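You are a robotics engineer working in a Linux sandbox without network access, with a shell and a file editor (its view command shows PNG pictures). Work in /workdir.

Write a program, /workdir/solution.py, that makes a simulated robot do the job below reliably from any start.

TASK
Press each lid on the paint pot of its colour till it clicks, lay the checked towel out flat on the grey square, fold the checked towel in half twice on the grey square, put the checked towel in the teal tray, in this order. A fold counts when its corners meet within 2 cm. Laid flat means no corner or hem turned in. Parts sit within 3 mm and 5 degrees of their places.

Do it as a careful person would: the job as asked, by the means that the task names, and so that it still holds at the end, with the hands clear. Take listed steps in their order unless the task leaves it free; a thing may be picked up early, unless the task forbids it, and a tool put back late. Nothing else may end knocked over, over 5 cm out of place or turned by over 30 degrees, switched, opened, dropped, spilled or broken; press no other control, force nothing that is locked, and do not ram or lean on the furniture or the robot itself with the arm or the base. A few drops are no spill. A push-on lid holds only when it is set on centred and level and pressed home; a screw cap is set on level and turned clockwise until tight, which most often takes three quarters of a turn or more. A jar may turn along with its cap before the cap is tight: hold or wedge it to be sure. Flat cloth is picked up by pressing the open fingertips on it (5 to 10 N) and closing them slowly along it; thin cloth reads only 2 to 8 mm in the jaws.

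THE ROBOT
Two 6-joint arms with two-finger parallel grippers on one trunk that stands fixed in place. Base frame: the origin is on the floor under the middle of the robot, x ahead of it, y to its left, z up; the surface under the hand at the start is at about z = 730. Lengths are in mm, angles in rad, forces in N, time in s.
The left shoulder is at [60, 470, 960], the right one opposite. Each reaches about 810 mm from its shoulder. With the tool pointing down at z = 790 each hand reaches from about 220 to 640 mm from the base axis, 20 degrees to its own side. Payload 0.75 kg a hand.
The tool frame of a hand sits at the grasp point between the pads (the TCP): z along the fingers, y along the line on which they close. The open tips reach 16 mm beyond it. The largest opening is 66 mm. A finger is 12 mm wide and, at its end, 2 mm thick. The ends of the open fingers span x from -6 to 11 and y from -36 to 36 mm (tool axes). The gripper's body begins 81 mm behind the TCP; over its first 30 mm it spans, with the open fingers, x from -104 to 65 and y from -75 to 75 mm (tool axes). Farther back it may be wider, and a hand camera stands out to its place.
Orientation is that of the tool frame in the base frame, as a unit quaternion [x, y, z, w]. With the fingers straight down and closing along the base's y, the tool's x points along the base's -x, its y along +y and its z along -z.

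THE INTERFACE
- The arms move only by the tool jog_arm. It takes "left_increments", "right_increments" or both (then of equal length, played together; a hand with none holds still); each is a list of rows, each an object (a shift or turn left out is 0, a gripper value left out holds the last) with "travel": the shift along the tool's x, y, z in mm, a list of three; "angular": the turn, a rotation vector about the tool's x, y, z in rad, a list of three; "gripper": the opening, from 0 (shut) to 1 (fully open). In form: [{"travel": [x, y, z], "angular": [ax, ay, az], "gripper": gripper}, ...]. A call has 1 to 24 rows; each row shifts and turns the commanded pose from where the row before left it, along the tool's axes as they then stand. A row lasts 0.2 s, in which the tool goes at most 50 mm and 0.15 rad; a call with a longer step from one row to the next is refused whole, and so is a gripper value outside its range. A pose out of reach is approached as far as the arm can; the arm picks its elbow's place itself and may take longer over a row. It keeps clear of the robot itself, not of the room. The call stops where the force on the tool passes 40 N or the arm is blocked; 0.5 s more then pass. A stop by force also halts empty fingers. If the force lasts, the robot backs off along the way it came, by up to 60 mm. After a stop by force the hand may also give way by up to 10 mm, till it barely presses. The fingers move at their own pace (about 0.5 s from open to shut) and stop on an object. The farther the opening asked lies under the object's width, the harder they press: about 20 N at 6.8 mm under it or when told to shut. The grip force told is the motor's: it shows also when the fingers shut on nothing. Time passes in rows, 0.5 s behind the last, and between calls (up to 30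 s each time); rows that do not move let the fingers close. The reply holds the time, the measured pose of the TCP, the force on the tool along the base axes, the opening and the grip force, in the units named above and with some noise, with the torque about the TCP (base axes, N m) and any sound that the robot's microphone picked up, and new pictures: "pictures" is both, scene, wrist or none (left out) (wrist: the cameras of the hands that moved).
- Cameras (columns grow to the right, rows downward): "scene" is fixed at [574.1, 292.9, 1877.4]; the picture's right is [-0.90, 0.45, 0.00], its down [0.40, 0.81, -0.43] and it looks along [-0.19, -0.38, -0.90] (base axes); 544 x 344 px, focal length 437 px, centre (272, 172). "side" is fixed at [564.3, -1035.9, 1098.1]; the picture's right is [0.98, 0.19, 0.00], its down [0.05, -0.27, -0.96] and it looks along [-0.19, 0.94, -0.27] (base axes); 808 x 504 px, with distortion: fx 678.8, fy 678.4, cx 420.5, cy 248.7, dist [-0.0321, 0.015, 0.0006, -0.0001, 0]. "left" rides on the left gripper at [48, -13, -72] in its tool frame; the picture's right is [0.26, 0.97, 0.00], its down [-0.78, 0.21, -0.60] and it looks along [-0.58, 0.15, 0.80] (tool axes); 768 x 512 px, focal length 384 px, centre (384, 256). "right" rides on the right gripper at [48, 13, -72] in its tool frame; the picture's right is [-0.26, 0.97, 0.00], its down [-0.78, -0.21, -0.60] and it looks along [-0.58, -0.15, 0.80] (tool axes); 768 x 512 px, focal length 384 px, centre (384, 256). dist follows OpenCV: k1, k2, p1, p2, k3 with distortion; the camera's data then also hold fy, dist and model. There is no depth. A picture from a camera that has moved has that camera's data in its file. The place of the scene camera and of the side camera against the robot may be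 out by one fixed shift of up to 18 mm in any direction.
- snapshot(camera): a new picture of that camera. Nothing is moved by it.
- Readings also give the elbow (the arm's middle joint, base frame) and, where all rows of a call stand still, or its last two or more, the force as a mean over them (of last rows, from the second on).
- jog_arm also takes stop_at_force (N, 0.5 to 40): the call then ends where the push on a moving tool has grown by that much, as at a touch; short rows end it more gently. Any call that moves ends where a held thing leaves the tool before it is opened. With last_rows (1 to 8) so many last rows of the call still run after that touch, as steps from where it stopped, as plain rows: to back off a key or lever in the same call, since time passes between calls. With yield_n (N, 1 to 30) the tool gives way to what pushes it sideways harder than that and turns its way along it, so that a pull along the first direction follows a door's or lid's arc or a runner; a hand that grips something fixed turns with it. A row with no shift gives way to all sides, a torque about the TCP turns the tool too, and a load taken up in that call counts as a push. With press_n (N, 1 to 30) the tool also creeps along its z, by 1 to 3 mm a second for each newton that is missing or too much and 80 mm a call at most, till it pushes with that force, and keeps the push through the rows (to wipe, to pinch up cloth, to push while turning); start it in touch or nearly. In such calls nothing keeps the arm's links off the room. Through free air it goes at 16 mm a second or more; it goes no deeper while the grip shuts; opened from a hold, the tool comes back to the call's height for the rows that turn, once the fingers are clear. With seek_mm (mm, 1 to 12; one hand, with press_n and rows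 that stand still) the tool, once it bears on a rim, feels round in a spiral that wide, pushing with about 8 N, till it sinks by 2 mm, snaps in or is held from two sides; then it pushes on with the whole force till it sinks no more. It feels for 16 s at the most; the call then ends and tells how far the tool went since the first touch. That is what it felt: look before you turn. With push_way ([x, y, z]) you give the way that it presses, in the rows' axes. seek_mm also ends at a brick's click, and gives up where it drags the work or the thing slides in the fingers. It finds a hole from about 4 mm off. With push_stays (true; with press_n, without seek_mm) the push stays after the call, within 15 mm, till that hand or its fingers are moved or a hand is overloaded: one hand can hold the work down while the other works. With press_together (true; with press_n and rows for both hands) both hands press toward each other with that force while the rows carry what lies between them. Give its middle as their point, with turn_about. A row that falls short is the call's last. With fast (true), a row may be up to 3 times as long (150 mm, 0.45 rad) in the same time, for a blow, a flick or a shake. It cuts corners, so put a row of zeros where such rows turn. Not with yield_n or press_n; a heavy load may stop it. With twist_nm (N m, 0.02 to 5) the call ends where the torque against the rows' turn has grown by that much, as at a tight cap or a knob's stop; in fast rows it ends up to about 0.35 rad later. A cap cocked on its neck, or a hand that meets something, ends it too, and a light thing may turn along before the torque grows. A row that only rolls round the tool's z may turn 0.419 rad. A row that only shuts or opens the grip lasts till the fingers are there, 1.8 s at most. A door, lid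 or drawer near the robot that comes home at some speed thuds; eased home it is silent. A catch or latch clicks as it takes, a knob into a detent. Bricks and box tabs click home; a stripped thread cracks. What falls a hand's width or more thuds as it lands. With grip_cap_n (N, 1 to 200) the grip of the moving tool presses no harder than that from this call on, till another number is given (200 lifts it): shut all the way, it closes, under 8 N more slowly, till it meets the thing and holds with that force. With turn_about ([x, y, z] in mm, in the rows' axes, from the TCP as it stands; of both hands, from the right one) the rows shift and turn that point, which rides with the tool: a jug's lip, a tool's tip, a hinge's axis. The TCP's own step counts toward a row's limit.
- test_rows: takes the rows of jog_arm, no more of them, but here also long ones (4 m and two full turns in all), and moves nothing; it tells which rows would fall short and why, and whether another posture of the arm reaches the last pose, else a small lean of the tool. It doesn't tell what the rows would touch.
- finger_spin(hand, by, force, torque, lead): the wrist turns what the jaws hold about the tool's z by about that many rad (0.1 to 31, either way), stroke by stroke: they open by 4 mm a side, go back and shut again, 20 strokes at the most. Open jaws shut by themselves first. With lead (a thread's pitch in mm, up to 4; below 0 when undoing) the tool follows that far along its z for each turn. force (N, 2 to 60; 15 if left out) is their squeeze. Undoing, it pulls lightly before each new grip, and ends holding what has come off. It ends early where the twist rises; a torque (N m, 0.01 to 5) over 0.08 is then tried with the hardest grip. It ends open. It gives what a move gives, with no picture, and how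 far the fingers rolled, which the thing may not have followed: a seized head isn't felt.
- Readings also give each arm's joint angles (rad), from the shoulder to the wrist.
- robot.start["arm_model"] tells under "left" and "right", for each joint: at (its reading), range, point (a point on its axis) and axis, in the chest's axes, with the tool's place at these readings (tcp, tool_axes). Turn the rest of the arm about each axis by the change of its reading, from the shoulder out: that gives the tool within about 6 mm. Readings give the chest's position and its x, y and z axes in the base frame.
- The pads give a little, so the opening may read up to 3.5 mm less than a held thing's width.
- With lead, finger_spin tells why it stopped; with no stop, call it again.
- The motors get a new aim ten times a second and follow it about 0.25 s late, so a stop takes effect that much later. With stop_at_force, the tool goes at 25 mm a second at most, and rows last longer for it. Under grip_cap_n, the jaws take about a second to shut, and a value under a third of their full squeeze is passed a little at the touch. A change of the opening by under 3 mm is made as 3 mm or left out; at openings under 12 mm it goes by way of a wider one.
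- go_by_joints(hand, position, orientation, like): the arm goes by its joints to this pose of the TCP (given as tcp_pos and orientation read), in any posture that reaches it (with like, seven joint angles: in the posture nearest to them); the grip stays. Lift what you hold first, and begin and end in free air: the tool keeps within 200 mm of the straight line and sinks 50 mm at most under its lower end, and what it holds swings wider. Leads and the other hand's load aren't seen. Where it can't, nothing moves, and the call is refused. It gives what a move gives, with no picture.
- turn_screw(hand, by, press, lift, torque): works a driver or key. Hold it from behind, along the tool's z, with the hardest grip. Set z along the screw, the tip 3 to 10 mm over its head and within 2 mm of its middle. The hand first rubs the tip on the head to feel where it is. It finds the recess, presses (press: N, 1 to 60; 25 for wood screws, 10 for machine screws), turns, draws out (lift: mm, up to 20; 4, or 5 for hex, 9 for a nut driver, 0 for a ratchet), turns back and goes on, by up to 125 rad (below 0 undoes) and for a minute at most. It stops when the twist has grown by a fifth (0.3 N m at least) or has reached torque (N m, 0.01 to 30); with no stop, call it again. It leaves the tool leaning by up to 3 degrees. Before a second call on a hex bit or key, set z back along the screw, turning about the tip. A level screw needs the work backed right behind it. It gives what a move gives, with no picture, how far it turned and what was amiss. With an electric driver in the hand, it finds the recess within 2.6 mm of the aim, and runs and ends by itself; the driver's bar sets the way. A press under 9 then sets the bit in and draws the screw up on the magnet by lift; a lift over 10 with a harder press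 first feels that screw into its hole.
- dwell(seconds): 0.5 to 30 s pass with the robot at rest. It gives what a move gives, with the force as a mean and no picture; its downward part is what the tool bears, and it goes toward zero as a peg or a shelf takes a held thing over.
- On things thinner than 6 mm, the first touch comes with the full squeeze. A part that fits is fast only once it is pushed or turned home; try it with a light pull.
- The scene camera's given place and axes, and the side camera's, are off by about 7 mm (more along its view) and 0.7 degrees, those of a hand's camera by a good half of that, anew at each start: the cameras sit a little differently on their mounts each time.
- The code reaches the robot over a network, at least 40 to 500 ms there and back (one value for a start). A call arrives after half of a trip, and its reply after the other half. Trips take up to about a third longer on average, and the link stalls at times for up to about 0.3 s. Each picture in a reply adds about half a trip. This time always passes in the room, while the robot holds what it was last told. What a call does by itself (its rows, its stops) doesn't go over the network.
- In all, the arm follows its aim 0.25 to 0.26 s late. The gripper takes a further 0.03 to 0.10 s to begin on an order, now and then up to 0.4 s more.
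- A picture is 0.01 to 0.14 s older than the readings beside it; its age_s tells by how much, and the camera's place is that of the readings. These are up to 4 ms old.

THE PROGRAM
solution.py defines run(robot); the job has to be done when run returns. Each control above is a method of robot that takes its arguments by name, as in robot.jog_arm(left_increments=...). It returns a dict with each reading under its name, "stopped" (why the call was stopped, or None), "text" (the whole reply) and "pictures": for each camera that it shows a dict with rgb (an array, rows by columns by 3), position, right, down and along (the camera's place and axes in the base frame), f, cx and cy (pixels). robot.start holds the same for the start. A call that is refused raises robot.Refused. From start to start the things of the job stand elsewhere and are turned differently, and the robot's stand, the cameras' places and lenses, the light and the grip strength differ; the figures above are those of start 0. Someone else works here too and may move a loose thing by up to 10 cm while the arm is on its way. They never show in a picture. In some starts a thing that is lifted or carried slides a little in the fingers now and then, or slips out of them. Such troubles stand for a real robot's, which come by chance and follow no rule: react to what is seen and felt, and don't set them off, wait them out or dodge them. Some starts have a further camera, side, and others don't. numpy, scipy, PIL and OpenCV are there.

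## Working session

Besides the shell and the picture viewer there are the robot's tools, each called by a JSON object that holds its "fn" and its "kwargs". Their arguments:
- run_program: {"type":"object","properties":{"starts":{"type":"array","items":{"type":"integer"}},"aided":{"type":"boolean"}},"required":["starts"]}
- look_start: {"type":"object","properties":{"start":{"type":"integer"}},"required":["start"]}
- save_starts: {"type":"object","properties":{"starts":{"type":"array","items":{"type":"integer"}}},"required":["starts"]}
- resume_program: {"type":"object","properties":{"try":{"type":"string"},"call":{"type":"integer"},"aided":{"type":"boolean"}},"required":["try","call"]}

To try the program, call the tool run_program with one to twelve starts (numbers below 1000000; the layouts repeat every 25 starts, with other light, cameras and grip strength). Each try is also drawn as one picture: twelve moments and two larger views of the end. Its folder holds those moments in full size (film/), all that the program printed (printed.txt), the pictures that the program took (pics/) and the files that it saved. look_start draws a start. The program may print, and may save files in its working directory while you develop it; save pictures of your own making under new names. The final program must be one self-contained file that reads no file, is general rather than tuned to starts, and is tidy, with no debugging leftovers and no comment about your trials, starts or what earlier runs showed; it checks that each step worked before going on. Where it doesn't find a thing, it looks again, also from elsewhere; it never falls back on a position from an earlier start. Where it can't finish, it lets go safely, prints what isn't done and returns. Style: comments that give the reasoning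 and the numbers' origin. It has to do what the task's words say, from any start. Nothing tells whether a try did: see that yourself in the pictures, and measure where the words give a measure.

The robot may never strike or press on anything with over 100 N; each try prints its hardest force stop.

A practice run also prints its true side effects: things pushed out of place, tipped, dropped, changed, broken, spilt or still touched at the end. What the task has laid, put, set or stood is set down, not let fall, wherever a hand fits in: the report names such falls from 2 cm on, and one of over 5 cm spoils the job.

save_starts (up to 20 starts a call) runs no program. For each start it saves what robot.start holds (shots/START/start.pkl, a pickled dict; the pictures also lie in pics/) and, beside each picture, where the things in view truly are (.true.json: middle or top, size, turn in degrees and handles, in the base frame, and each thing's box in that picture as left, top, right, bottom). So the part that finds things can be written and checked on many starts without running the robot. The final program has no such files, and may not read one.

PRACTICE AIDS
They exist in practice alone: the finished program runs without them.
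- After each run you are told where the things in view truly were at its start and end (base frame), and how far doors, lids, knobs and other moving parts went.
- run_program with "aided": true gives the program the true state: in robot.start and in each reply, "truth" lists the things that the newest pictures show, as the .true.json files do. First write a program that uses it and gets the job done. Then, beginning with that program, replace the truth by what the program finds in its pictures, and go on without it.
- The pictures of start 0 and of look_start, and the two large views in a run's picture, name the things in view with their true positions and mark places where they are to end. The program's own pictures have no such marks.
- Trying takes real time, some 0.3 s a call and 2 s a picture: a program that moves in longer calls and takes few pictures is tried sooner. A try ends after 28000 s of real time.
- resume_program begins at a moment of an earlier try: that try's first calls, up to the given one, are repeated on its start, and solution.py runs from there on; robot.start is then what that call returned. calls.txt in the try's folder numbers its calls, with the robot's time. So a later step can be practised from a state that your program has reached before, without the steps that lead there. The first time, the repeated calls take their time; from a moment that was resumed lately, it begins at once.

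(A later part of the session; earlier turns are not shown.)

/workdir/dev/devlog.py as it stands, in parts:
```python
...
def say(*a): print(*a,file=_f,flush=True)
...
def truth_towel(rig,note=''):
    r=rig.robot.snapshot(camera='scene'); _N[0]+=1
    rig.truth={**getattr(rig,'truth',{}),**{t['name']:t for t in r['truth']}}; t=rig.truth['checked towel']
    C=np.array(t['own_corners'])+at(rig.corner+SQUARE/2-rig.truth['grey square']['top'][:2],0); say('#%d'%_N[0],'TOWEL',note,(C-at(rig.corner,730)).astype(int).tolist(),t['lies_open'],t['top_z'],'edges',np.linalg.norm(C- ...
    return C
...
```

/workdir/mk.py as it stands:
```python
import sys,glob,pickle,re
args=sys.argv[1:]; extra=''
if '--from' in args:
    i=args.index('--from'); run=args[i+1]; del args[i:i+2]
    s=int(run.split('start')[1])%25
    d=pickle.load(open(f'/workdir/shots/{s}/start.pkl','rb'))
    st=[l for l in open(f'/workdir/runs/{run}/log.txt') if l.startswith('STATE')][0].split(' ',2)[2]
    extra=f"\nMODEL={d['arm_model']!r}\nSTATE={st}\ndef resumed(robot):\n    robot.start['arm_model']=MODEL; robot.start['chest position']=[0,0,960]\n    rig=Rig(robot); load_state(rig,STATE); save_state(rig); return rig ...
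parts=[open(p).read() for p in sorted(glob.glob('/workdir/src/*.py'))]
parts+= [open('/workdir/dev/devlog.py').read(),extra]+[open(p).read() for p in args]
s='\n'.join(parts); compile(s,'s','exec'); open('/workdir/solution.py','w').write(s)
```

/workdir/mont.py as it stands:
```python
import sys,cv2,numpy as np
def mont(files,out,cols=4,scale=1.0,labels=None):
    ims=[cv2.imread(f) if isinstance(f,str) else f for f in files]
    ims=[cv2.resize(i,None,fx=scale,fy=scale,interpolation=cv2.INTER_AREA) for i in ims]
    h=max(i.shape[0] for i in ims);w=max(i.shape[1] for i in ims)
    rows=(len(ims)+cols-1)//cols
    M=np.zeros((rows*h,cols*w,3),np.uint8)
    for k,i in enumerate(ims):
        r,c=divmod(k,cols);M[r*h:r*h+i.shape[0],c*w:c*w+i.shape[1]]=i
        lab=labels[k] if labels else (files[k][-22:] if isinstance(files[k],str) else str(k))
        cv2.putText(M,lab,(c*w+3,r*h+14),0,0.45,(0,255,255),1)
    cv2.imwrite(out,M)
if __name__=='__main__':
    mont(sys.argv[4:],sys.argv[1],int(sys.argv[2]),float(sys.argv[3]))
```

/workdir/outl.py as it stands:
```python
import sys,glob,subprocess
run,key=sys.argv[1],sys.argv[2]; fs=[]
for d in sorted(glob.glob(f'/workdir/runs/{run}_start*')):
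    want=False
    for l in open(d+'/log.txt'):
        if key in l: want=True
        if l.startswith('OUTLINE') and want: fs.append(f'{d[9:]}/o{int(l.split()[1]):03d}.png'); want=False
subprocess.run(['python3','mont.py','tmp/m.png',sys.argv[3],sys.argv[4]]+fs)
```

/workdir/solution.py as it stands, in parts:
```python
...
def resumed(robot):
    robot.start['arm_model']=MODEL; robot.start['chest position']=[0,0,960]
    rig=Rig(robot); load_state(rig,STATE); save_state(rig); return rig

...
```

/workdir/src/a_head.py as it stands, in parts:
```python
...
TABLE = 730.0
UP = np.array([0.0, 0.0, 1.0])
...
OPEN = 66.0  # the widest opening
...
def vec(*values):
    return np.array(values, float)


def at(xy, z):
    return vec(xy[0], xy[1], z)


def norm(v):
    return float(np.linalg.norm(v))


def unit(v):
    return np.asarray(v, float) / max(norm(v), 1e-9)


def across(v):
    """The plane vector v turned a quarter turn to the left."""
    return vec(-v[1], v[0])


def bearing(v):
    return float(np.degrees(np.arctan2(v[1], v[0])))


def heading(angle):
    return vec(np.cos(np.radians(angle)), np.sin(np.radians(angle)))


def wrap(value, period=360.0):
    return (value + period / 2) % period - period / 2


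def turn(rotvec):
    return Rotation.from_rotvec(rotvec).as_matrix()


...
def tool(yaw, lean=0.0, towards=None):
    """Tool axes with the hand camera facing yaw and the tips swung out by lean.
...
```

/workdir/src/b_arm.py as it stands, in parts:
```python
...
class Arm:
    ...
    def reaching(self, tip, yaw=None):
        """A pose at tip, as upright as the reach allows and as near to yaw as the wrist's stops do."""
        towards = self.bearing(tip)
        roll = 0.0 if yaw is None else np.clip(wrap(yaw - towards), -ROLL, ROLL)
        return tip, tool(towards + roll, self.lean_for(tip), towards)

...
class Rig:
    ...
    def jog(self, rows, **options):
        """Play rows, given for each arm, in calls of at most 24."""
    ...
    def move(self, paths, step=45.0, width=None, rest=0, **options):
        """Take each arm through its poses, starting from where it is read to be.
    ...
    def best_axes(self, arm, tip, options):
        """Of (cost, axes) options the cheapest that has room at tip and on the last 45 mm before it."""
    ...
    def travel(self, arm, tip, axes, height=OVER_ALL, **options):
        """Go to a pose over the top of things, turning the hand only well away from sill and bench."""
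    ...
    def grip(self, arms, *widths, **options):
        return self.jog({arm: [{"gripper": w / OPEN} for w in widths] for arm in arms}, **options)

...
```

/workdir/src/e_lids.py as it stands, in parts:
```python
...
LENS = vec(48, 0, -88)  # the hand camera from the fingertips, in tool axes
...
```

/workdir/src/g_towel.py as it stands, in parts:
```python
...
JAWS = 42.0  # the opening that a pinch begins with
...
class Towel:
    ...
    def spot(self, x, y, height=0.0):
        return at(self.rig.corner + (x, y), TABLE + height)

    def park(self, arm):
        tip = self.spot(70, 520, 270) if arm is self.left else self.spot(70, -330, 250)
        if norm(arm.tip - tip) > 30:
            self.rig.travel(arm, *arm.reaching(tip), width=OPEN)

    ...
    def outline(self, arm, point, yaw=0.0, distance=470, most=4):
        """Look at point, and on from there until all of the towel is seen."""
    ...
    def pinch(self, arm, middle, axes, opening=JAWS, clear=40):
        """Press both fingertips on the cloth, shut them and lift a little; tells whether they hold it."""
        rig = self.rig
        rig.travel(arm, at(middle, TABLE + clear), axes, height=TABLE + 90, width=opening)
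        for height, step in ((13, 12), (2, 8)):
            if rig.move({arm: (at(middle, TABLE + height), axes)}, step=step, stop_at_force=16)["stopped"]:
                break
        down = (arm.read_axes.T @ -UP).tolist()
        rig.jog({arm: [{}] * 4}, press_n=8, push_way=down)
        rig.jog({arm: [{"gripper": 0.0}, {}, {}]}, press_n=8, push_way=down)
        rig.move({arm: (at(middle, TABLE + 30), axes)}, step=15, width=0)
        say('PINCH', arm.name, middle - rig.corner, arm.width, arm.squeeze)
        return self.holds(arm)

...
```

View /workdir/tmp/m.png

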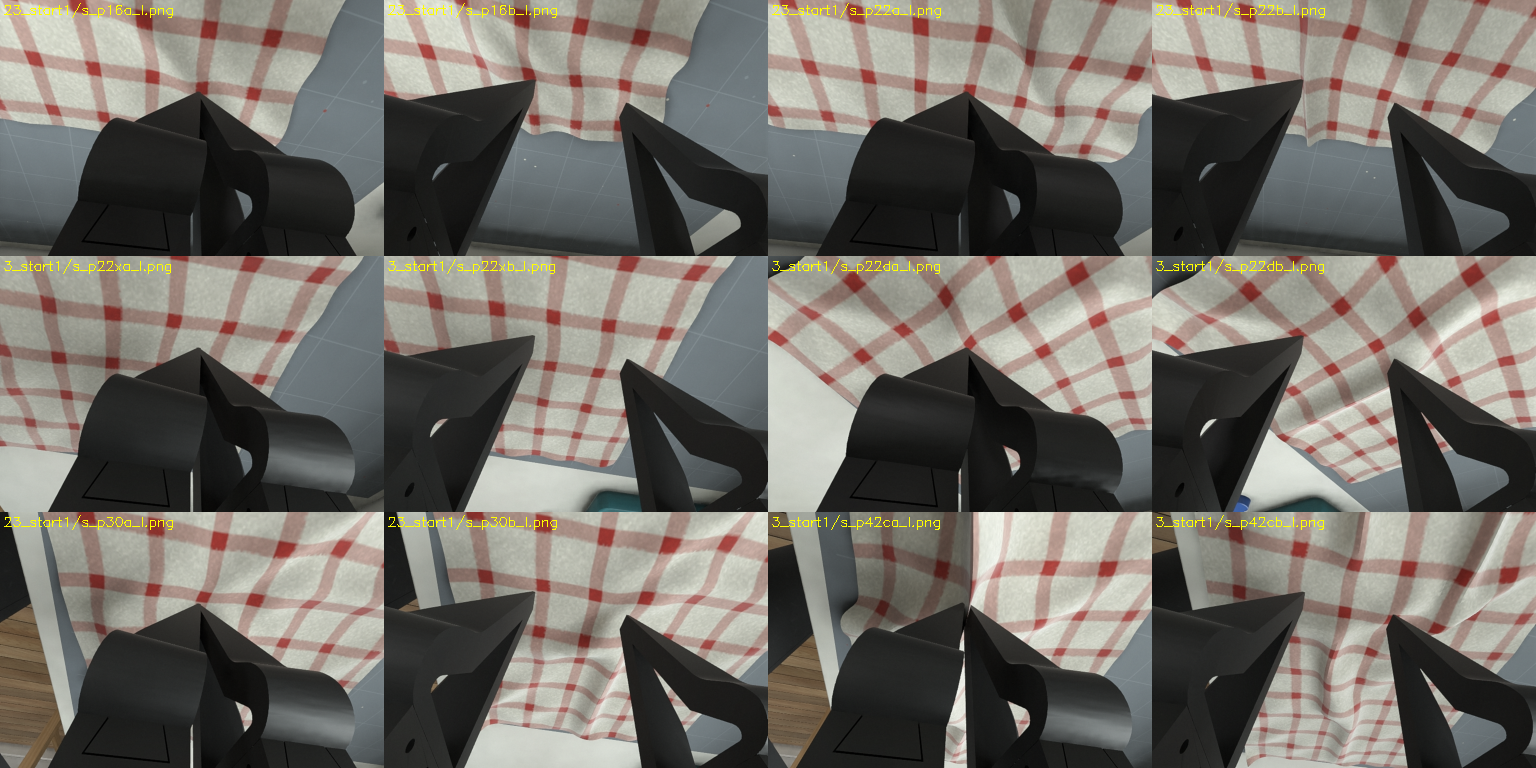

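```bash
cd /workdir; python3 - <<'E'
import re
s=open('src/g_towel.py').read()
s=s.replace('''rig.jog({arm: [{"gripper": 0.0}, {}, {}]}, press_n=8, push_way=down)''','''rig.jog({arm: [{"gripper": 0.0}, {}, {}]}, press_n=8, push_way=down, grip_cap_n=15)''')
open('src/g_towel.py','w').write(s)
E
cat > dev/e20.py <<'E'
def shot(rig,arms,name):
    r=rig.jog({a:[{}] for a in arms},pictures='wrist')
    for a in arms: cv2.imwrite('s_%s_%s.png'%(name,a.name[0]),np.asarray(r['pictures'][a.name]['rgb'])[...,::-1])
def crease(T,spots,way,end,hang,name,lean=35):
    rig=T.rig
    for a,(p,yaw) in spots.items():
        ax=rig.best_axes(a,at(p,TABLE),[(abs(l),tool(yaw,l)) for l in range(-42,43,3)])
        for k in range(2):
            if T.pinch(a,p,ax,opening=50): break
            say('MISS')
    H={a:a.pose() for a in spots}; mid=np.mean([h[0][:2] for h in H.values()],0)
    def pose(a,back,z,l):
        tip=at(H[a][0][:2]-mid+end-way*back,TABLE+z)
        tip,ax=a.reaching(tip,spots[a][1])
        return tip,turn(at(across(way),0)*np.radians(l))@ax
    def to(st): return {a:[pose(a,*s) for s in st] for a in H}
    rig.move({a:(at(h[0],TABLE+hang+25),h[1]) for a,h in H.items()},step=20); truth_towel(rig,'hung')
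    rig.move(to([(hang+60,hang+20,0)]),step=20,rest=3); truth_towel(rig,'start')
    rig.move(to([(hang-50,hang-30,0),(30,20,lean),(0,7,lean)]),step=15); truth_towel(rig,'laid'); shot(rig,list(H),name+'laid')
    rig.grip(list(spots),14); truth_towel(rig,'opened')
    rig.move({a:[(a.tip+at(way*25,8),a.pose()[1]),(a.tip+at(way*40,70),a.pose()[1])] for a,h in H.items()},step=12)
    return truth_towel(rig,'folded')
def run(robot):
    rig=resumed(robot); L,R=rig.left,rig.right; T=Towel(rig); arms=[R,L]
    rig.jog({a:[{}]*4 for a in arms},press_n=4)
    rig.jog({a:[{"gripper":JAWS/OPEN},{},{}] for a in arms},press_n=4)
    ways={R:-125,L:125}
    rig.jog({a:[{"travel":(a.read_axes.T@at(heading(ways[a])*5,0)).tolist()}]*9 for a in arms},press_n=4)
    rig.move({a:(a.tip+70*UP,a.pose()[1]) for a in arms},step=20); T.twist={}
    T.park(R)
    o=T.outline(L,T.spot(130,230)); C=truth_towel(rig,'flat')[:,:2]
    r,l=(C[0]+C[1])/2,(C[2]+C[3])/2; u=unit(l-r)
    C=crease(T,{R:(r+40*u,bearing(u)),L:(l-40*u,bearing(-u))},vec(-1,0),T.spot(90,230)[:2],140,'f1')[:,:2]
    T.park(R); o=T.outline(L,T.spot(140,230))
    (cx,cy),size,ang=cv2.minAreaRect(o.edge.astype(np.float32)); say('RECT',vec(cx,cy)-rig.corner,size,ang)
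    u=unit(C[2]+C[3]-C[0]-C[1]); c=vec(cx,cy); c=c+u*((C.mean(0)-c)@u)
    C=crease(T,{L:(c,bearing(u)-90)},vec(0,-1),T.spot(120,60)[:2],200,'f2')
    o=T.outline(L,T.spot(120,150))
E
python3 mk.py dev/e20.py --from 020_start1
```

```text
(no output)
```

{"fn": "resume_program", "kwargs": {"try": "020_start1", "call": 229, "aided": true}}

```text
start 1: the program ran to its end; ended at 558 s after 68 calls; force stops 0; side effects: none; picture: runs/024_start1/film.png
truly, at the start (base frame, mm): four-pot paint set middle [391.0, -479.0, 750.0], turned -90.0 degrees; blue paint lid middle [469.0, -233.0, 735.0], turned 13.0 degrees; yellow paint lid middle [595.0, -445.0, 735.0], turned 146.0 degrees; purple paint lid middle [307.0, -344.0, 735.0], turned -155.0 degrees; orange paint lid middle [468.0, -413.0, 735.0], turned -115.0 degrees; checked towel middle [331.0, -221.0, 753.0], its own corners [[260.0, -90.0, 731.0], [276.0, -141.0, 735.0], [401.0, -334.0, 735.0], [346.0, -191.0, 767.0]], 23% lying open; grey square top [480.0, 195.0, 730.0], turned -90.0 degrees; towel tray top [622.0, -260.0, 734.0], turned -90.0 degrees; teal tray middle [622.0, -260.0, 742.0], turned -90.0 degrees
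truly, at the end (base frame, mm): four-pot paint set middle [391.0, -479.0, 750.0], turned -90.0 degrees; blue paint lid middle [469.0, -233.0, 735.0], turned 13.0 degrees; yellow paint lid middle [595.0, -445.0, 735.0], turned 146.0 degrees; purple paint lid middle [307.0, -344.0, 735.0], turned -155.0 degrees; orange paint lid middle [468.0, -413.0, 735.0], turned -115.0 degrees; checked towel middle [376.0, 112.0, 746.0], its own corners [[428.0, 42.0, 735.0], [459.0, 56.0, 731.0], [282.0, 97.0, 735.0], [336.0, 91.0, 746.0]], 22% lying open; grey square top [480.0, 195.0, 730.0], turned -90.0 degrees; towel tray top [622.0, -260.0, 734.0], turned -90.0 degrees; teal tray middle [622.0, -260.0, 742.0], turned -90.0 degrees
```

```bash
cd /workdir; cut -c1-170 runs/024_start1/log.txt | grep -E "TOWEL|PINCH|MISS|short|STOP|RECT|run/crease [lr]" | cut -d' ' -f2- | head -70; cd runs/024_start1; python3 ../../mont.py ../../tmp/m.png 3 0.7 $PWD/o*.png $PWD/s_*.png
```

```text
TOWEL flat [[15, 0, 20], [276, 33, 1], [242, 413, 2], [-21, 374, 12]] 0.96 750.0 edges [263.8 381.5 266.1 375.8]
right [141.8  56.3] 2.1 14.8
left [114.2 353.7] 2.1 14.9
run/crease r t=499/172 [369.4 -39.4 890.7] roll 0.7 lean 1 F [ 0 -1 -3] w 2.1 15.0 
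run/crease l t=499/172 [336.1 265.5 896.4] roll -1.1 lean 1 F [ 0 -1 -2] w 2.2 14.8 
TOWEL hung [[118, 14, 55], [143, 14, 43], [99, 400, 46], [74, 376, 51]] 0.11 911.0 edges [ 27.7 388.5  35.  364.7]
run/crease r t=502/189 [531.3 -13.2 890.7] roll -19.2 lean 26 F [-7 -6 -1] w 2.1 14.2 
run/crease l t=502/189 [506.9 292.7 885. ] roll -0.2 lean 0 F [-6  2  0] w 2.2 14.3 
TOWEL start [[288, 67, 46], [320, 67, 39], [274, 424, 31], [252, 405, 36]] 0.11 906.0 edges [ 32.8 360.   29.5 340.1]
run/crease r t=507/216 [343.1 -11.6 737.9] roll -36.2 lean 36 F [1 1 1] w 2.2 14.6 
run/crease l t=507/216 [310.3 292.5 743.6] roll 35.8 lean 36 F [ 1 -1  1] w 2.1 14.9 
TOWEL laid [[194, 40, 5], [229, 50, 1], [193, 428, 1], [155, 391, 4]] 0.48 760.0 edges [ 36.6 379.7  53.1 353.2]
TOWEL opened [[194, 40, 4], [229, 50, 1], [193, 428, 1], [155, 391, 4]] 0.49 757.0 edges [ 36.5 379.7  53.1 353.2]
run/crease r t=510/236 [335.1 -13.4 738.3] roll -36.1 lean 36 F [ 3  5 -4] w 14.2 0.0  left hand out of reach, approached as far as the arm can: row 1 (row 1: the arm
run/crease l t=510/236 [308.9 293.6 743. ] roll 35.7 lean 36 F [0 1 1] w 14.0 0.1  left hand out of reach, approached as far as the arm can: row 1 (row 1: the arm wou
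TOWEL folded [[194, 40, 4], [229, 50, 1], [193, 428, 1], [155, 391, 4]] 0.49 756.0 edges [ 36.5 379.7  53.1 353.2]
[116.7 375.4] (90.04535675048828, 108.6070556640625) 7.941786766052246
run/crease/pinch l t=526/274 [316.4 295.5 748.6] roll 36.1 lean 36 F [-3  1  8] w 50.1 0.1 STOP  the force on the tool changed by as much as
left [132.6 221.1] 2.2 14.8
run/crease l t=538/321 [357.  134.3 951.6] roll 1.1 lean 2 F [ 0  0 -2] w 2.2 14.9 
TOWEL hung [[204, 36, 4], [238, 49, 1], [53, 219, 116], [98, 177, 129]] 0.25 971.0 edges [ 36.5 276.3  62.9 216.2]
run/crease l t=540/332 [348.9 230.7 950.4] roll -0.4 lean 1 F [ 4 -3  0] w 2.2 14.7 
TOWEL start [[197, 127, 4], [231, 140, 1], [45, 318, 113], [88, 276, 125]] 0.25 968.0 edges [ 36.5 280.8  61.3 220.7]
run/crease l t=542/345 [349.6 122.1 900.6] roll 0.4 lean 0 F [-4  4  0] w 2.2 14.9 
run/crease l t=545/359 [351.6  33.1 790.5] roll 25.0 lean 25 F [-4  8  2] w 2.2 14.8  left hand out of reach, approached as far as the arm can: row 11 (row 11: joint 
run/crease l t=546/362 [351.5  33.2 790. ] roll 25.3 lean 25 F [-4  8  1] w 2.2 14.8  left hand out of reach, approached as far as the arm can: row 1 (row 1: joint 2 
TOWEL laid [[197, 127, 5], [229, 141, 1], [55, 181, 1], [106, 176, 16]] 0.22 805.0 edges [ 35.2 178.5  53.4 103.9]
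TOWEL opened [[197, 127, 5], [229, 141, 1], [55, 181, 1], [106, 177, 16]] 0.22 791.0 edges [ 35.2 178.5  53.3 104.4]
run/crease l t=550/379 [352.   31.8 796. ] roll 25.1 lean 25 F [-5  7  0] w 14.2 0.0  left hand out of reach, approached as far as the arm can: row 1 (row 1: joint 2 
run/crease l t=551/382 [351.8  31.3 799.8] roll 25.1 lean 25 F [-4  7  1] w 14.2 0.1  left hand out of reach, approached as far as the arm can: row 1 (row 1: joint 2 
TOWEL folded [[198, 127, 5], [229, 141, 1], [52, 182, 5], [106, 176, 16]] 0.22 777.0 edges [ 34.2 181.7  55.4 104.8]
```

View /workdir/tmp/m.png

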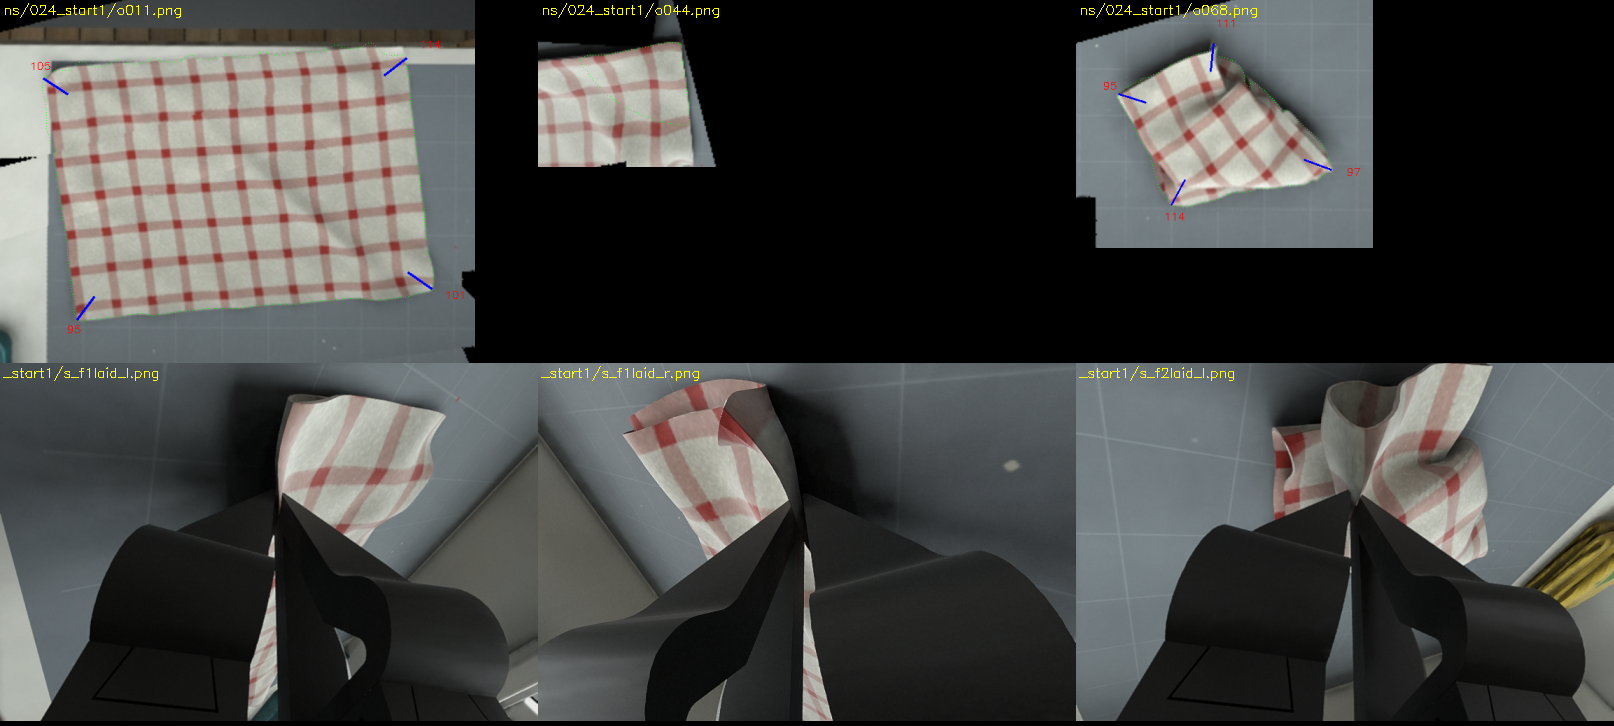

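```bash
cd /workdir; cat > dev/e21.py <<'E'
def shot(rig,arms,name):
    r=rig.jog({a:[{}] for a in arms},pictures='wrist')
    for a in arms: cv2.imwrite('s_%s_%s.png'%(name,a.name[0]),np.asarray(r['pictures'][a.name]['rgb'])[...,::-1])
def close(T,arm,p,yaw,lean,name):
    ax=tool(yaw,lean); tip=at(p,TABLE+5)-ax@(LENS+135*unit(vec(-0.36,0,1)))
    T.rig.travel(arm,tip,ax,height=TABLE+70,width=OPEN); shot(T.rig,[arm],name)
def cycle(T,arm,k,depth,twist,name,opening=42,lift=120):
    rig=T.rig; C=truth_towel(rig,'before')[:,:2]; p=C[k]
    inw=unit(unit(C[(k+1)%4]-p)+unit(C[k-1]-p)); mid=p+depth*inw
    ax=rig.best_axes(arm,at(mid,TABLE),[(abs(l),tool(bearing(inw)+twist+f,l)) for l in range(-42,43,3) for f in (0,180)])
    if not T.pinch(arm,mid,ax,opening=opening): say('MISS')
    rig.move({arm:[(at(mid+60*inw,TABLE+lift),ax),(at(mid,TABLE+20),ax),(at(mid-5*inw,TABLE+6),ax)]},step=20)
    rig.jog({arm:[{}]*4},press_n=4)
    rig.jog({arm:[{"gripper":(opening+6)/OPEN},{},{}]},press_n=4)
    rig.move({arm:(arm.tip+50*UP,ax)},step=20); C=truth_towel(rig,name)
    close(T,arm,C[k],arm.bearing(p)+20,25,name)
def run(robot):
    rig=resumed(robot); L,R=rig.left,rig.right; T=Towel(rig); arms=[R,L]
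    rig.jog({a:[{}]*4 for a in arms},press_n=4)
    rig.jog({a:[{"gripper":JAWS/OPEN},{},{}] for a in arms},press_n=4)
    ways={R:-105,L:105}
    rig.jog({a:[{"travel":(a.read_axes.T@at(heading(ways[a])*5,0)).tolist()}]*8 for a in arms},press_n=4)
    rig.move({a:(a.tip+70*UP,a.pose()[1]) for a in arms},step=20); T.twist={}
    T.park(R); C=truth_towel(rig,'flat')
    close(T,L,C[3],-90,30,'a3'); close(T,L,C[3],150,0,'b3'); close(T,L,C[0],-90,30,'c0'); close(T,L,C[0],170,0,'d0')
    cycle(T,L,2,30,0,'e2')
    cycle(T,L,1,50,0,'f1',opening=50)
    cycle(T,L,3,30,0,'g3')
    cycle(T,L,0,45,90,'h0')
E
python3 mk.py dev/e21.py --from 020_start1
```

```text
(no output)
```

{"fn": "resume_program", "kwargs": {"try": "020_start1", "call": 229, "aided": true}}

```text
start 1: the program ran to its end; ended at 599 s after 80 calls; force stops 0; side effects: none; picture: runs/025_start1/film.png
truly, at the start (base frame, mm): four-pot paint set middle [391.0, -479.0, 750.0], turned -90.0 degrees; blue paint lid middle [469.0, -233.0, 735.0], turned 13.0 degrees; yellow paint lid middle [595.0, -445.0, 735.0], turned 146.0 degrees; purple paint lid middle [307.0, -344.0, 735.0], turned -155.0 degrees; orange paint lid middle [468.0, -413.0, 735.0], turned -115.0 degrees; checked towel middle [331.0, -221.0, 753.0], its own corners [[260.0, -90.0, 731.0], [276.0, -141.0, 735.0], [401.0, -334.0, 735.0], [346.0, -191.0, 767.0]], 23% lying open; grey square top [480.0, 195.0, 730.0], turned -90.0 degrees; towel tray top [622.0, -260.0, 734.0], turned -90.0 degrees; teal tray middle [622.0, -260.0, 742.0], turned -90.0 degrees
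truly, at the end (base frame, mm): four-pot paint set middle [391.0, -479.0, 750.0], turned -90.0 degrees; blue paint lid middle [469.0, -233.0, 735.0], turned 13.0 degrees; yellow paint lid middle [595.0, -445.0, 735.0], turned 146.0 degrees; purple paint lid middle [307.0, -344.0, 735.0], turned -155.0 degrees; orange paint lid middle [468.0, -413.0, 735.0], turned -115.0 degrees; checked towel middle [369.0, 116.0, 732.0], its own corners [[273.0, -87.0, 752.0], [521.0, -58.0, 731.0], [479.0, 327.0, 736.0], [222.0, 280.0, 751.0]], 95% lying open; grey square top [480.0, 195.0, 730.0], turned -90.0 degrees; towel tray top [622.0, -260.0, 734.0], turned -90.0 degrees; teal tray middle [622.0, -260.0, 742.0], turned -90.0 degrees
```

```bash
cd /workdir; cut -c1-170 runs/025_start1/log.txt | grep -E "TOWEL|PINCH|MISS|short|STOP|RECT" | cut -d' ' -f2- | head -70; cd runs/025_start1; python3 - <<'E'
import cv2,glob,numpy as np
ims=[]
for f in sorted(glob.glob('s_*.png')):
    i=cv2.imread(f)[0:330,170:600].copy(); cv2.putText(i,f,(5,15),0,.5,(0,255,255)); ims.append(i)
while len(ims)%4: ims.append(0*ims[0])
cv2.imwrite('/workdir/tmp/m.png',np.vstack([np.hstack(ims[k:k+4]) for k in range(0,len(ims),4)]))
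E
```

```text
TOWEL flat [[27, 4, 20], [287, 35, 1], [256, 414, 2], [-8, 375, 12]] 0.95 750.0 edges [262.5 380.3 267.1 372.7]
run/close/travel l t=464/56 [262.6 304.1 794. ] roll -1.3 lean 28 F [-1  0 -3] w 66.0 0.1 STOP  the arm was blocked (arm near the robot's b left hand out of reach, app
TOWEL before [[27, 4, 20], [287, 35, 1], [256, 414, 2], [-8, 375, 12]] 0.95 750.0 edges [262.5 380.3 267.1 372.7]
left [237.3 390.5] 2.5 14.4
TOWEL e2 [[28, 10, 20], [289, 39, 1], [257, 420, 6], [0, 379, 12]] 0.94 750.0 edges [263.3 382.4 260.3 370.1]
TOWEL before [[28, 10, 20], [289, 39, 1], [257, 420, 6], [0, 379, 12]] 0.94 750.0 edges [263.3 382.4 260.3 370.1]
left [250.4  70.8] 2.3 14.1
TOWEL f1 [[56, -4, 16], [304, 40, 1], [267, 411, 6], [1, 374, 12]] 0.94 749.0 edges [252.5 372.9 268.6 383. ]
TOWEL before [[56, -4, 16], [304, 40, 1], [267, 411, 6], [1, 374, 12]] 0.94 749.0 edges [252.5 372.9 268.6 383. ]
left [ 25. 356.] 2.0 14.4
TOWEL g3 [[42, 7, 18], [304, 39, 1], [251, 428, 6], [-2, 382, 20]] 0.97 750.0 edges [264.5 392.6 257.5 377.6]
TOWEL before [[42, 7, 18], [304, 39, 1], [251, 428, 6], [-2, 382, 21]] 0.97 751.0 edges [264.5 392.6 257.6 377.6]
left [69.8 42.4] 0.0 12.4
MISS
TOWEL h0 [[43, -1, 22], [291, 27, 1], [249, 412, 6], [-8, 365, 21]] 0.95 752.0 edges [250.6 387.3 261.7 370.5]
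```

View /workdir/tmp/m.png

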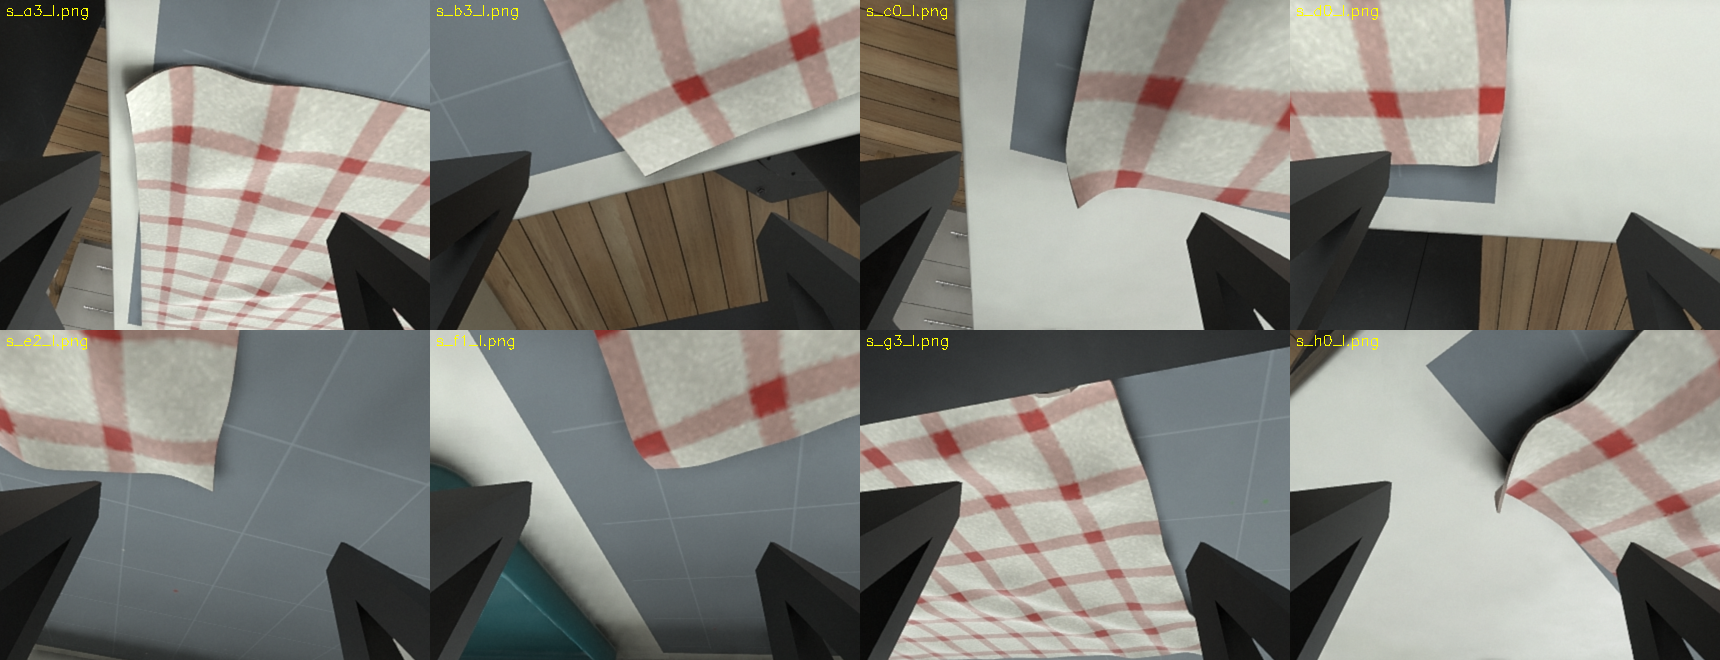

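```bash
cd /workdir; cat > dev/e22.py <<'E'
def shot(rig,arms,name):
    r=rig.jog({a:[{}] for a in arms},pictures='wrist')
    for a in arms: cv2.imwrite('s_%s_%s.png'%(name,a.name[0]),np.asarray(r['pictures'][a.name]['rgb'])[...,::-1])
def crease(T,spots,way,end,hang,name,square_to=None):
    rig=T.rig
    for a,(p,yaw) in spots.items():
        ax=rig.best_axes(a,at(p,TABLE),[(abs(l),tool(yaw,l)) for l in range(-42,43,3)])
        for k in range(2):
            if T.pinch(a,p,ax,opening=50): break
            say('MISS')
    H={a:a.pose() for a in spots}; mid=np.mean([h[0][:2] for h in H.values()],0)
    def pose(a,back,z):
        side=np.sign((H[a][0][:2]-mid)@across(way))*norm(H[a][0][:2]-mid)
        yaw=bearing(way)+wrap(spots[a][1]-bearing(way)+45)//90*90
        return a.reaching(at(side*across(way)+end-way*back,TABLE+z),yaw)
    def to(st): return {a:[pose(a,*s) for s in st] for a in H}
    rig.move({a:(at(h[0],TABLE+hang),h[1]) for a,h in H.items()},step=20); truth_towel(rig,'hung')
    low=hang-60; run=(low-8)/0.75
    rig.move(to([(run+50/0.375,hang-10)]),step=20,rest=3); truth_towel(rig,'start')
    rig.move(to([(run,low)]),step=15); truth_towel(rig,'mid')
    rig.move(to([(0,8)]),step=15); truth_towel(rig,'laid')
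    rig.grip(list(spots),14)
    rig.move({a:[(a.tip+at(way*25,2),a.pose()[1]),(a.tip+at(way*30,70),a.pose()[1])] for a,h in H.items()},step=12)
    return truth_towel(rig,'folded')
def run(robot):
    rig=resumed(robot); L,R=rig.left,rig.right; T=Towel(rig); arms=[R,L]
    rig.jog({a:[{}]*4 for a in arms},press_n=4)
    rig.jog({a:[{"gripper":JAWS/OPEN},{},{}] for a in arms},press_n=4)
    ways={R:-105,L:105}
    rig.jog({a:[{"travel":(a.read_axes.T@at(heading(ways[a])*5,0)).tolist()}]*8 for a in arms},press_n=4)
    rig.move({a:(a.tip+70*UP,a.pose()[1]) for a in arms},step=20); T.twist={}
    C=truth_towel(rig,'flat'); C=C[:,:2]+np.array([unit(c-C.mean(0))[:2]*max(0,c[2]-735)*0.5 for c in C])
    r,l=(C[0]+C[1])/2,(C[2]+C[3])/2; u=unit(l-r)
    C=crease(T,{R:(r+35*u,bearing(u)),L:(l-35*u,bearing(-u))},vec(-1,0),T.spot(80,220)[:2],140,'f1')[:,:2]
    T.park(R); o=T.outline(L,T.spot(130,220))
    (cx,cy),size,ang=cv2.minAreaRect(o.edge.astype(np.float32)); say('RECT',vec(cx,cy)-rig.corner,size,ang)
    u=unit(C[2]+C[3]-C[0]-C[1]); c=vec(cx,cy); c=c+u*((C.mean(0)-c)@u)
    C=crease(T,{L:(c,bearing(u)-90)},vec(0,-1),T.spot(140,80)[:2],195,'f2')
    o=T.outline(L,T.spot(140,150),distance=350)
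E
python3 mk.py dev/e22.py --from 020_start1; python3 outl.py 020 'TOWEL ears' 4 0.6
```

```text
(no output)
```

View /workdir/tmp/m.png

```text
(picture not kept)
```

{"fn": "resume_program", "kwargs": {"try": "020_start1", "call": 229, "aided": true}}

```text
start 1: the program ran to its end; ended at 547 s after 54 calls; force stops 0; side effects: none; picture: runs/026_start1/film.png
truly, at the start (base frame, mm): four-pot paint set middle [391.0, -479.0, 750.0], turned -90.0 degrees; blue paint lid middle [469.0, -233.0, 735.0], turned 13.0 degrees; yellow paint lid middle [595.0, -445.0, 735.0], turned 146.0 degrees; purple paint lid middle [307.0, -344.0, 735.0], turned -155.0 degrees; orange paint lid middle [468.0, -413.0, 735.0], turned -115.0 degrees; checked towel middle [331.0, -221.0, 753.0], its own corners [[260.0, -90.0, 731.0], [276.0, -141.0, 735.0], [401.0, -334.0, 735.0], [346.0, -191.0, 767.0]], 23% lying open; grey square top [480.0, 195.0, 730.0], turned -90.0 degrees; towel tray top [622.0, -260.0, 734.0], turned -90.0 degrees; teal tray middle [622.0, -260.0, 742.0], turned -90.0 degrees
truly, at the end (base frame, mm): four-pot paint set middle [391.0, -479.0, 750.0], turned -90.0 degrees; blue paint lid middle [469.0, -233.0, 735.0], turned 13.0 degrees; yellow paint lid middle [595.0, -445.0, 735.0], turned 146.0 degrees; purple paint lid middle [307.0, -344.0, 735.0], turned -155.0 degrees; orange paint lid middle [468.0, -413.0, 735.0], turned -115.0 degrees; checked towel middle [364.0, 53.0, 739.0], its own corners [[399.0, 132.0, 738.0], [424.0, 136.0, 739.0], [410.0, 160.0, 731.0], [388.0, 141.0, 731.0]], 26% lying open; grey square top [480.0, 195.0, 730.0], turned -90.0 degrees; towel tray top [622.0, -260.0, 734.0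], turned -90.0 degrees; teal tray middle [622.0, -260.0, 742.0], turned -90.0 degrees
```

```bash
cd /workdir; cut -c1-170 runs/026_start1/log.txt | grep -E "TOWEL|PINCH|MISS|short|STOP|RECT|run/crease [lr]" | cut -d' ' -f2- | head -70; cd runs/026_start1; python3 ../../mont.py ../../tmp/m2.png 3 1 $PWD/o*.png
```

```text
TOWEL flat [[27, 4, 20], [287, 35, 1], [256, 414, 2], [-8, 375, 12]] 0.95 750.0 edges [262.5 380.3 267.1 372.7]
right [152.2  51.1] 2.3 15.2
left [125.8 360.9] 2.3 14.9
run/crease r t=484/122 [376.  -44.6 866.6] roll 1.2 lean 2 F [ 0  0 -2] w 2.3 14.6 
run/crease l t=484/122 [350.1 272.8 870.9] roll -0.8 lean 1 F [-1  0 -3] w 2.3 14.3 
TOWEL hung [[130, 15, 28], [148, 18, 19], [121, 408, 21], [103, 391, 24]] 0.11 885.0 edges [ 20.3 390.9  24.9 377. ]
run/crease r t=488/146 [538.4 -30.5 861.4] roll -15.6 lean 22 F [-6 -6  0] w 2.3 14.6 
run/crease l t=488/146 [537.  289.9 857.2] roll -0.5 lean 0 F [-6  2 -1] w 2.3 15.0 
TOWEL start [[290, 53, 20], [331, 33, 21], [319, 420, 5], [296, 405, 8]] 0.11 881.0 edges [ 45.6 387.5  27.6 352.3]
run/crease r t=490/163 [408.7 -30.  809.5] roll -0.7 lean 1 F [ 0 -2  1] w 2.3 14.2 
run/crease l t=490/163 [406.5 291.3 809. ] roll -0.0 lean 0 F [ 5 -1 -2] w 2.3 14.6 
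TOWEL mid [[245, 24, 1], [259, 34, 1], [257, 422, 1], [251, 408, 1]] 0.33 826.0 edges [ 17.2 388.   15.2 384. ]
run/crease r t=493/182 [309.6 -29.5 740.6] roll -0.1 lean 0 F [ 3  7 -2] w 2.3 14.4 
run/crease l t=493/182 [311.6 287.  740.4] roll 1.0 lean 1 F [1 0 2] w 2.3 15.0 
TOWEL laid [[193, 21, 1], [198, 30, 1], [197, 422, 3], [195, 410, 1]] 0.49 758.0 edges [ 10.3 392.   12.3 389. ]
run/crease r t=497/196 [278.5 -28.8 808.5] roll 0.0 lean 0 F [ 1 -1 -2] w 14.3 0.0 
run/crease l t=497/196 [281.8 287.9 809.2] roll 0.6 lean 1 F [ 0  0 -4] w 14.3 0.1 
TOWEL folded [[193, 21, 1], [199, 30, 1], [197, 422, 4], [195, 410, 1]] 0.51 747.0 edges [ 10.8 392.   12.5 389. ]
[135.9 223.4] (141.5623016357422, 403.4932861328125) 0.42966747283935547
left [135.9 220.8] 3.2 14.8
run/crease l t=522/260 [360.2 131.7 926.1] roll 0.1 lean 1 F [ 0  0 -3] w 3.2 14.2 
TOWEL hung [[155, 228, 7], [167, 213, 21], [166, 229, 8], [158, 226, 11]] 0.07 954.0 edges [23.8 20.6  9.1  5.4]
run/crease l t=526/278 [370.1 294.  915.5] roll -0.4 lean 0 F [ 4 -3  0] w 3.2 14.1 
TOWEL start [[164, 372, 1], [173, 357, 9], [174, 373, 2], [166, 370, 4]] 0.07 939.0 edges [19.2 17.5  8.8  4.1]
run/crease l t=528/293 [369.4 161.2 864.5] roll 0.4 lean 0 F [-4  3  0] w 3.2 14.3 
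TOWEL mid [[163, 344, 7], [183, 324, 9], [180, 376, 1], [154, 353, 1]] 0.17 885.0 edges [28.4 52.7 34.7 14.1]
run/crease l t=532/316 [370.8 -10.  735.7] roll 0.4 lean 0 F [-4  7  3] w 3.2 14.8 
TOWEL laid [[166, 234, 9], [190, 238, 9], [177, 264, 1], [154, 243, 1]] 0.25 760.0 edges [24.3 30.1 31.1 17. ]
run/crease l t=541/374 [370.9 -41.5 803.6] roll 0.4 lean 0 F [ 2 -3 -2] w 14.2 0.1 
TOWEL folded [[169, 217, 8], [194, 221, 9], [180, 245, 1], [158, 226, 1]] 0.26 758.0 edges [25.3 28.9 29.1 15.8]
```

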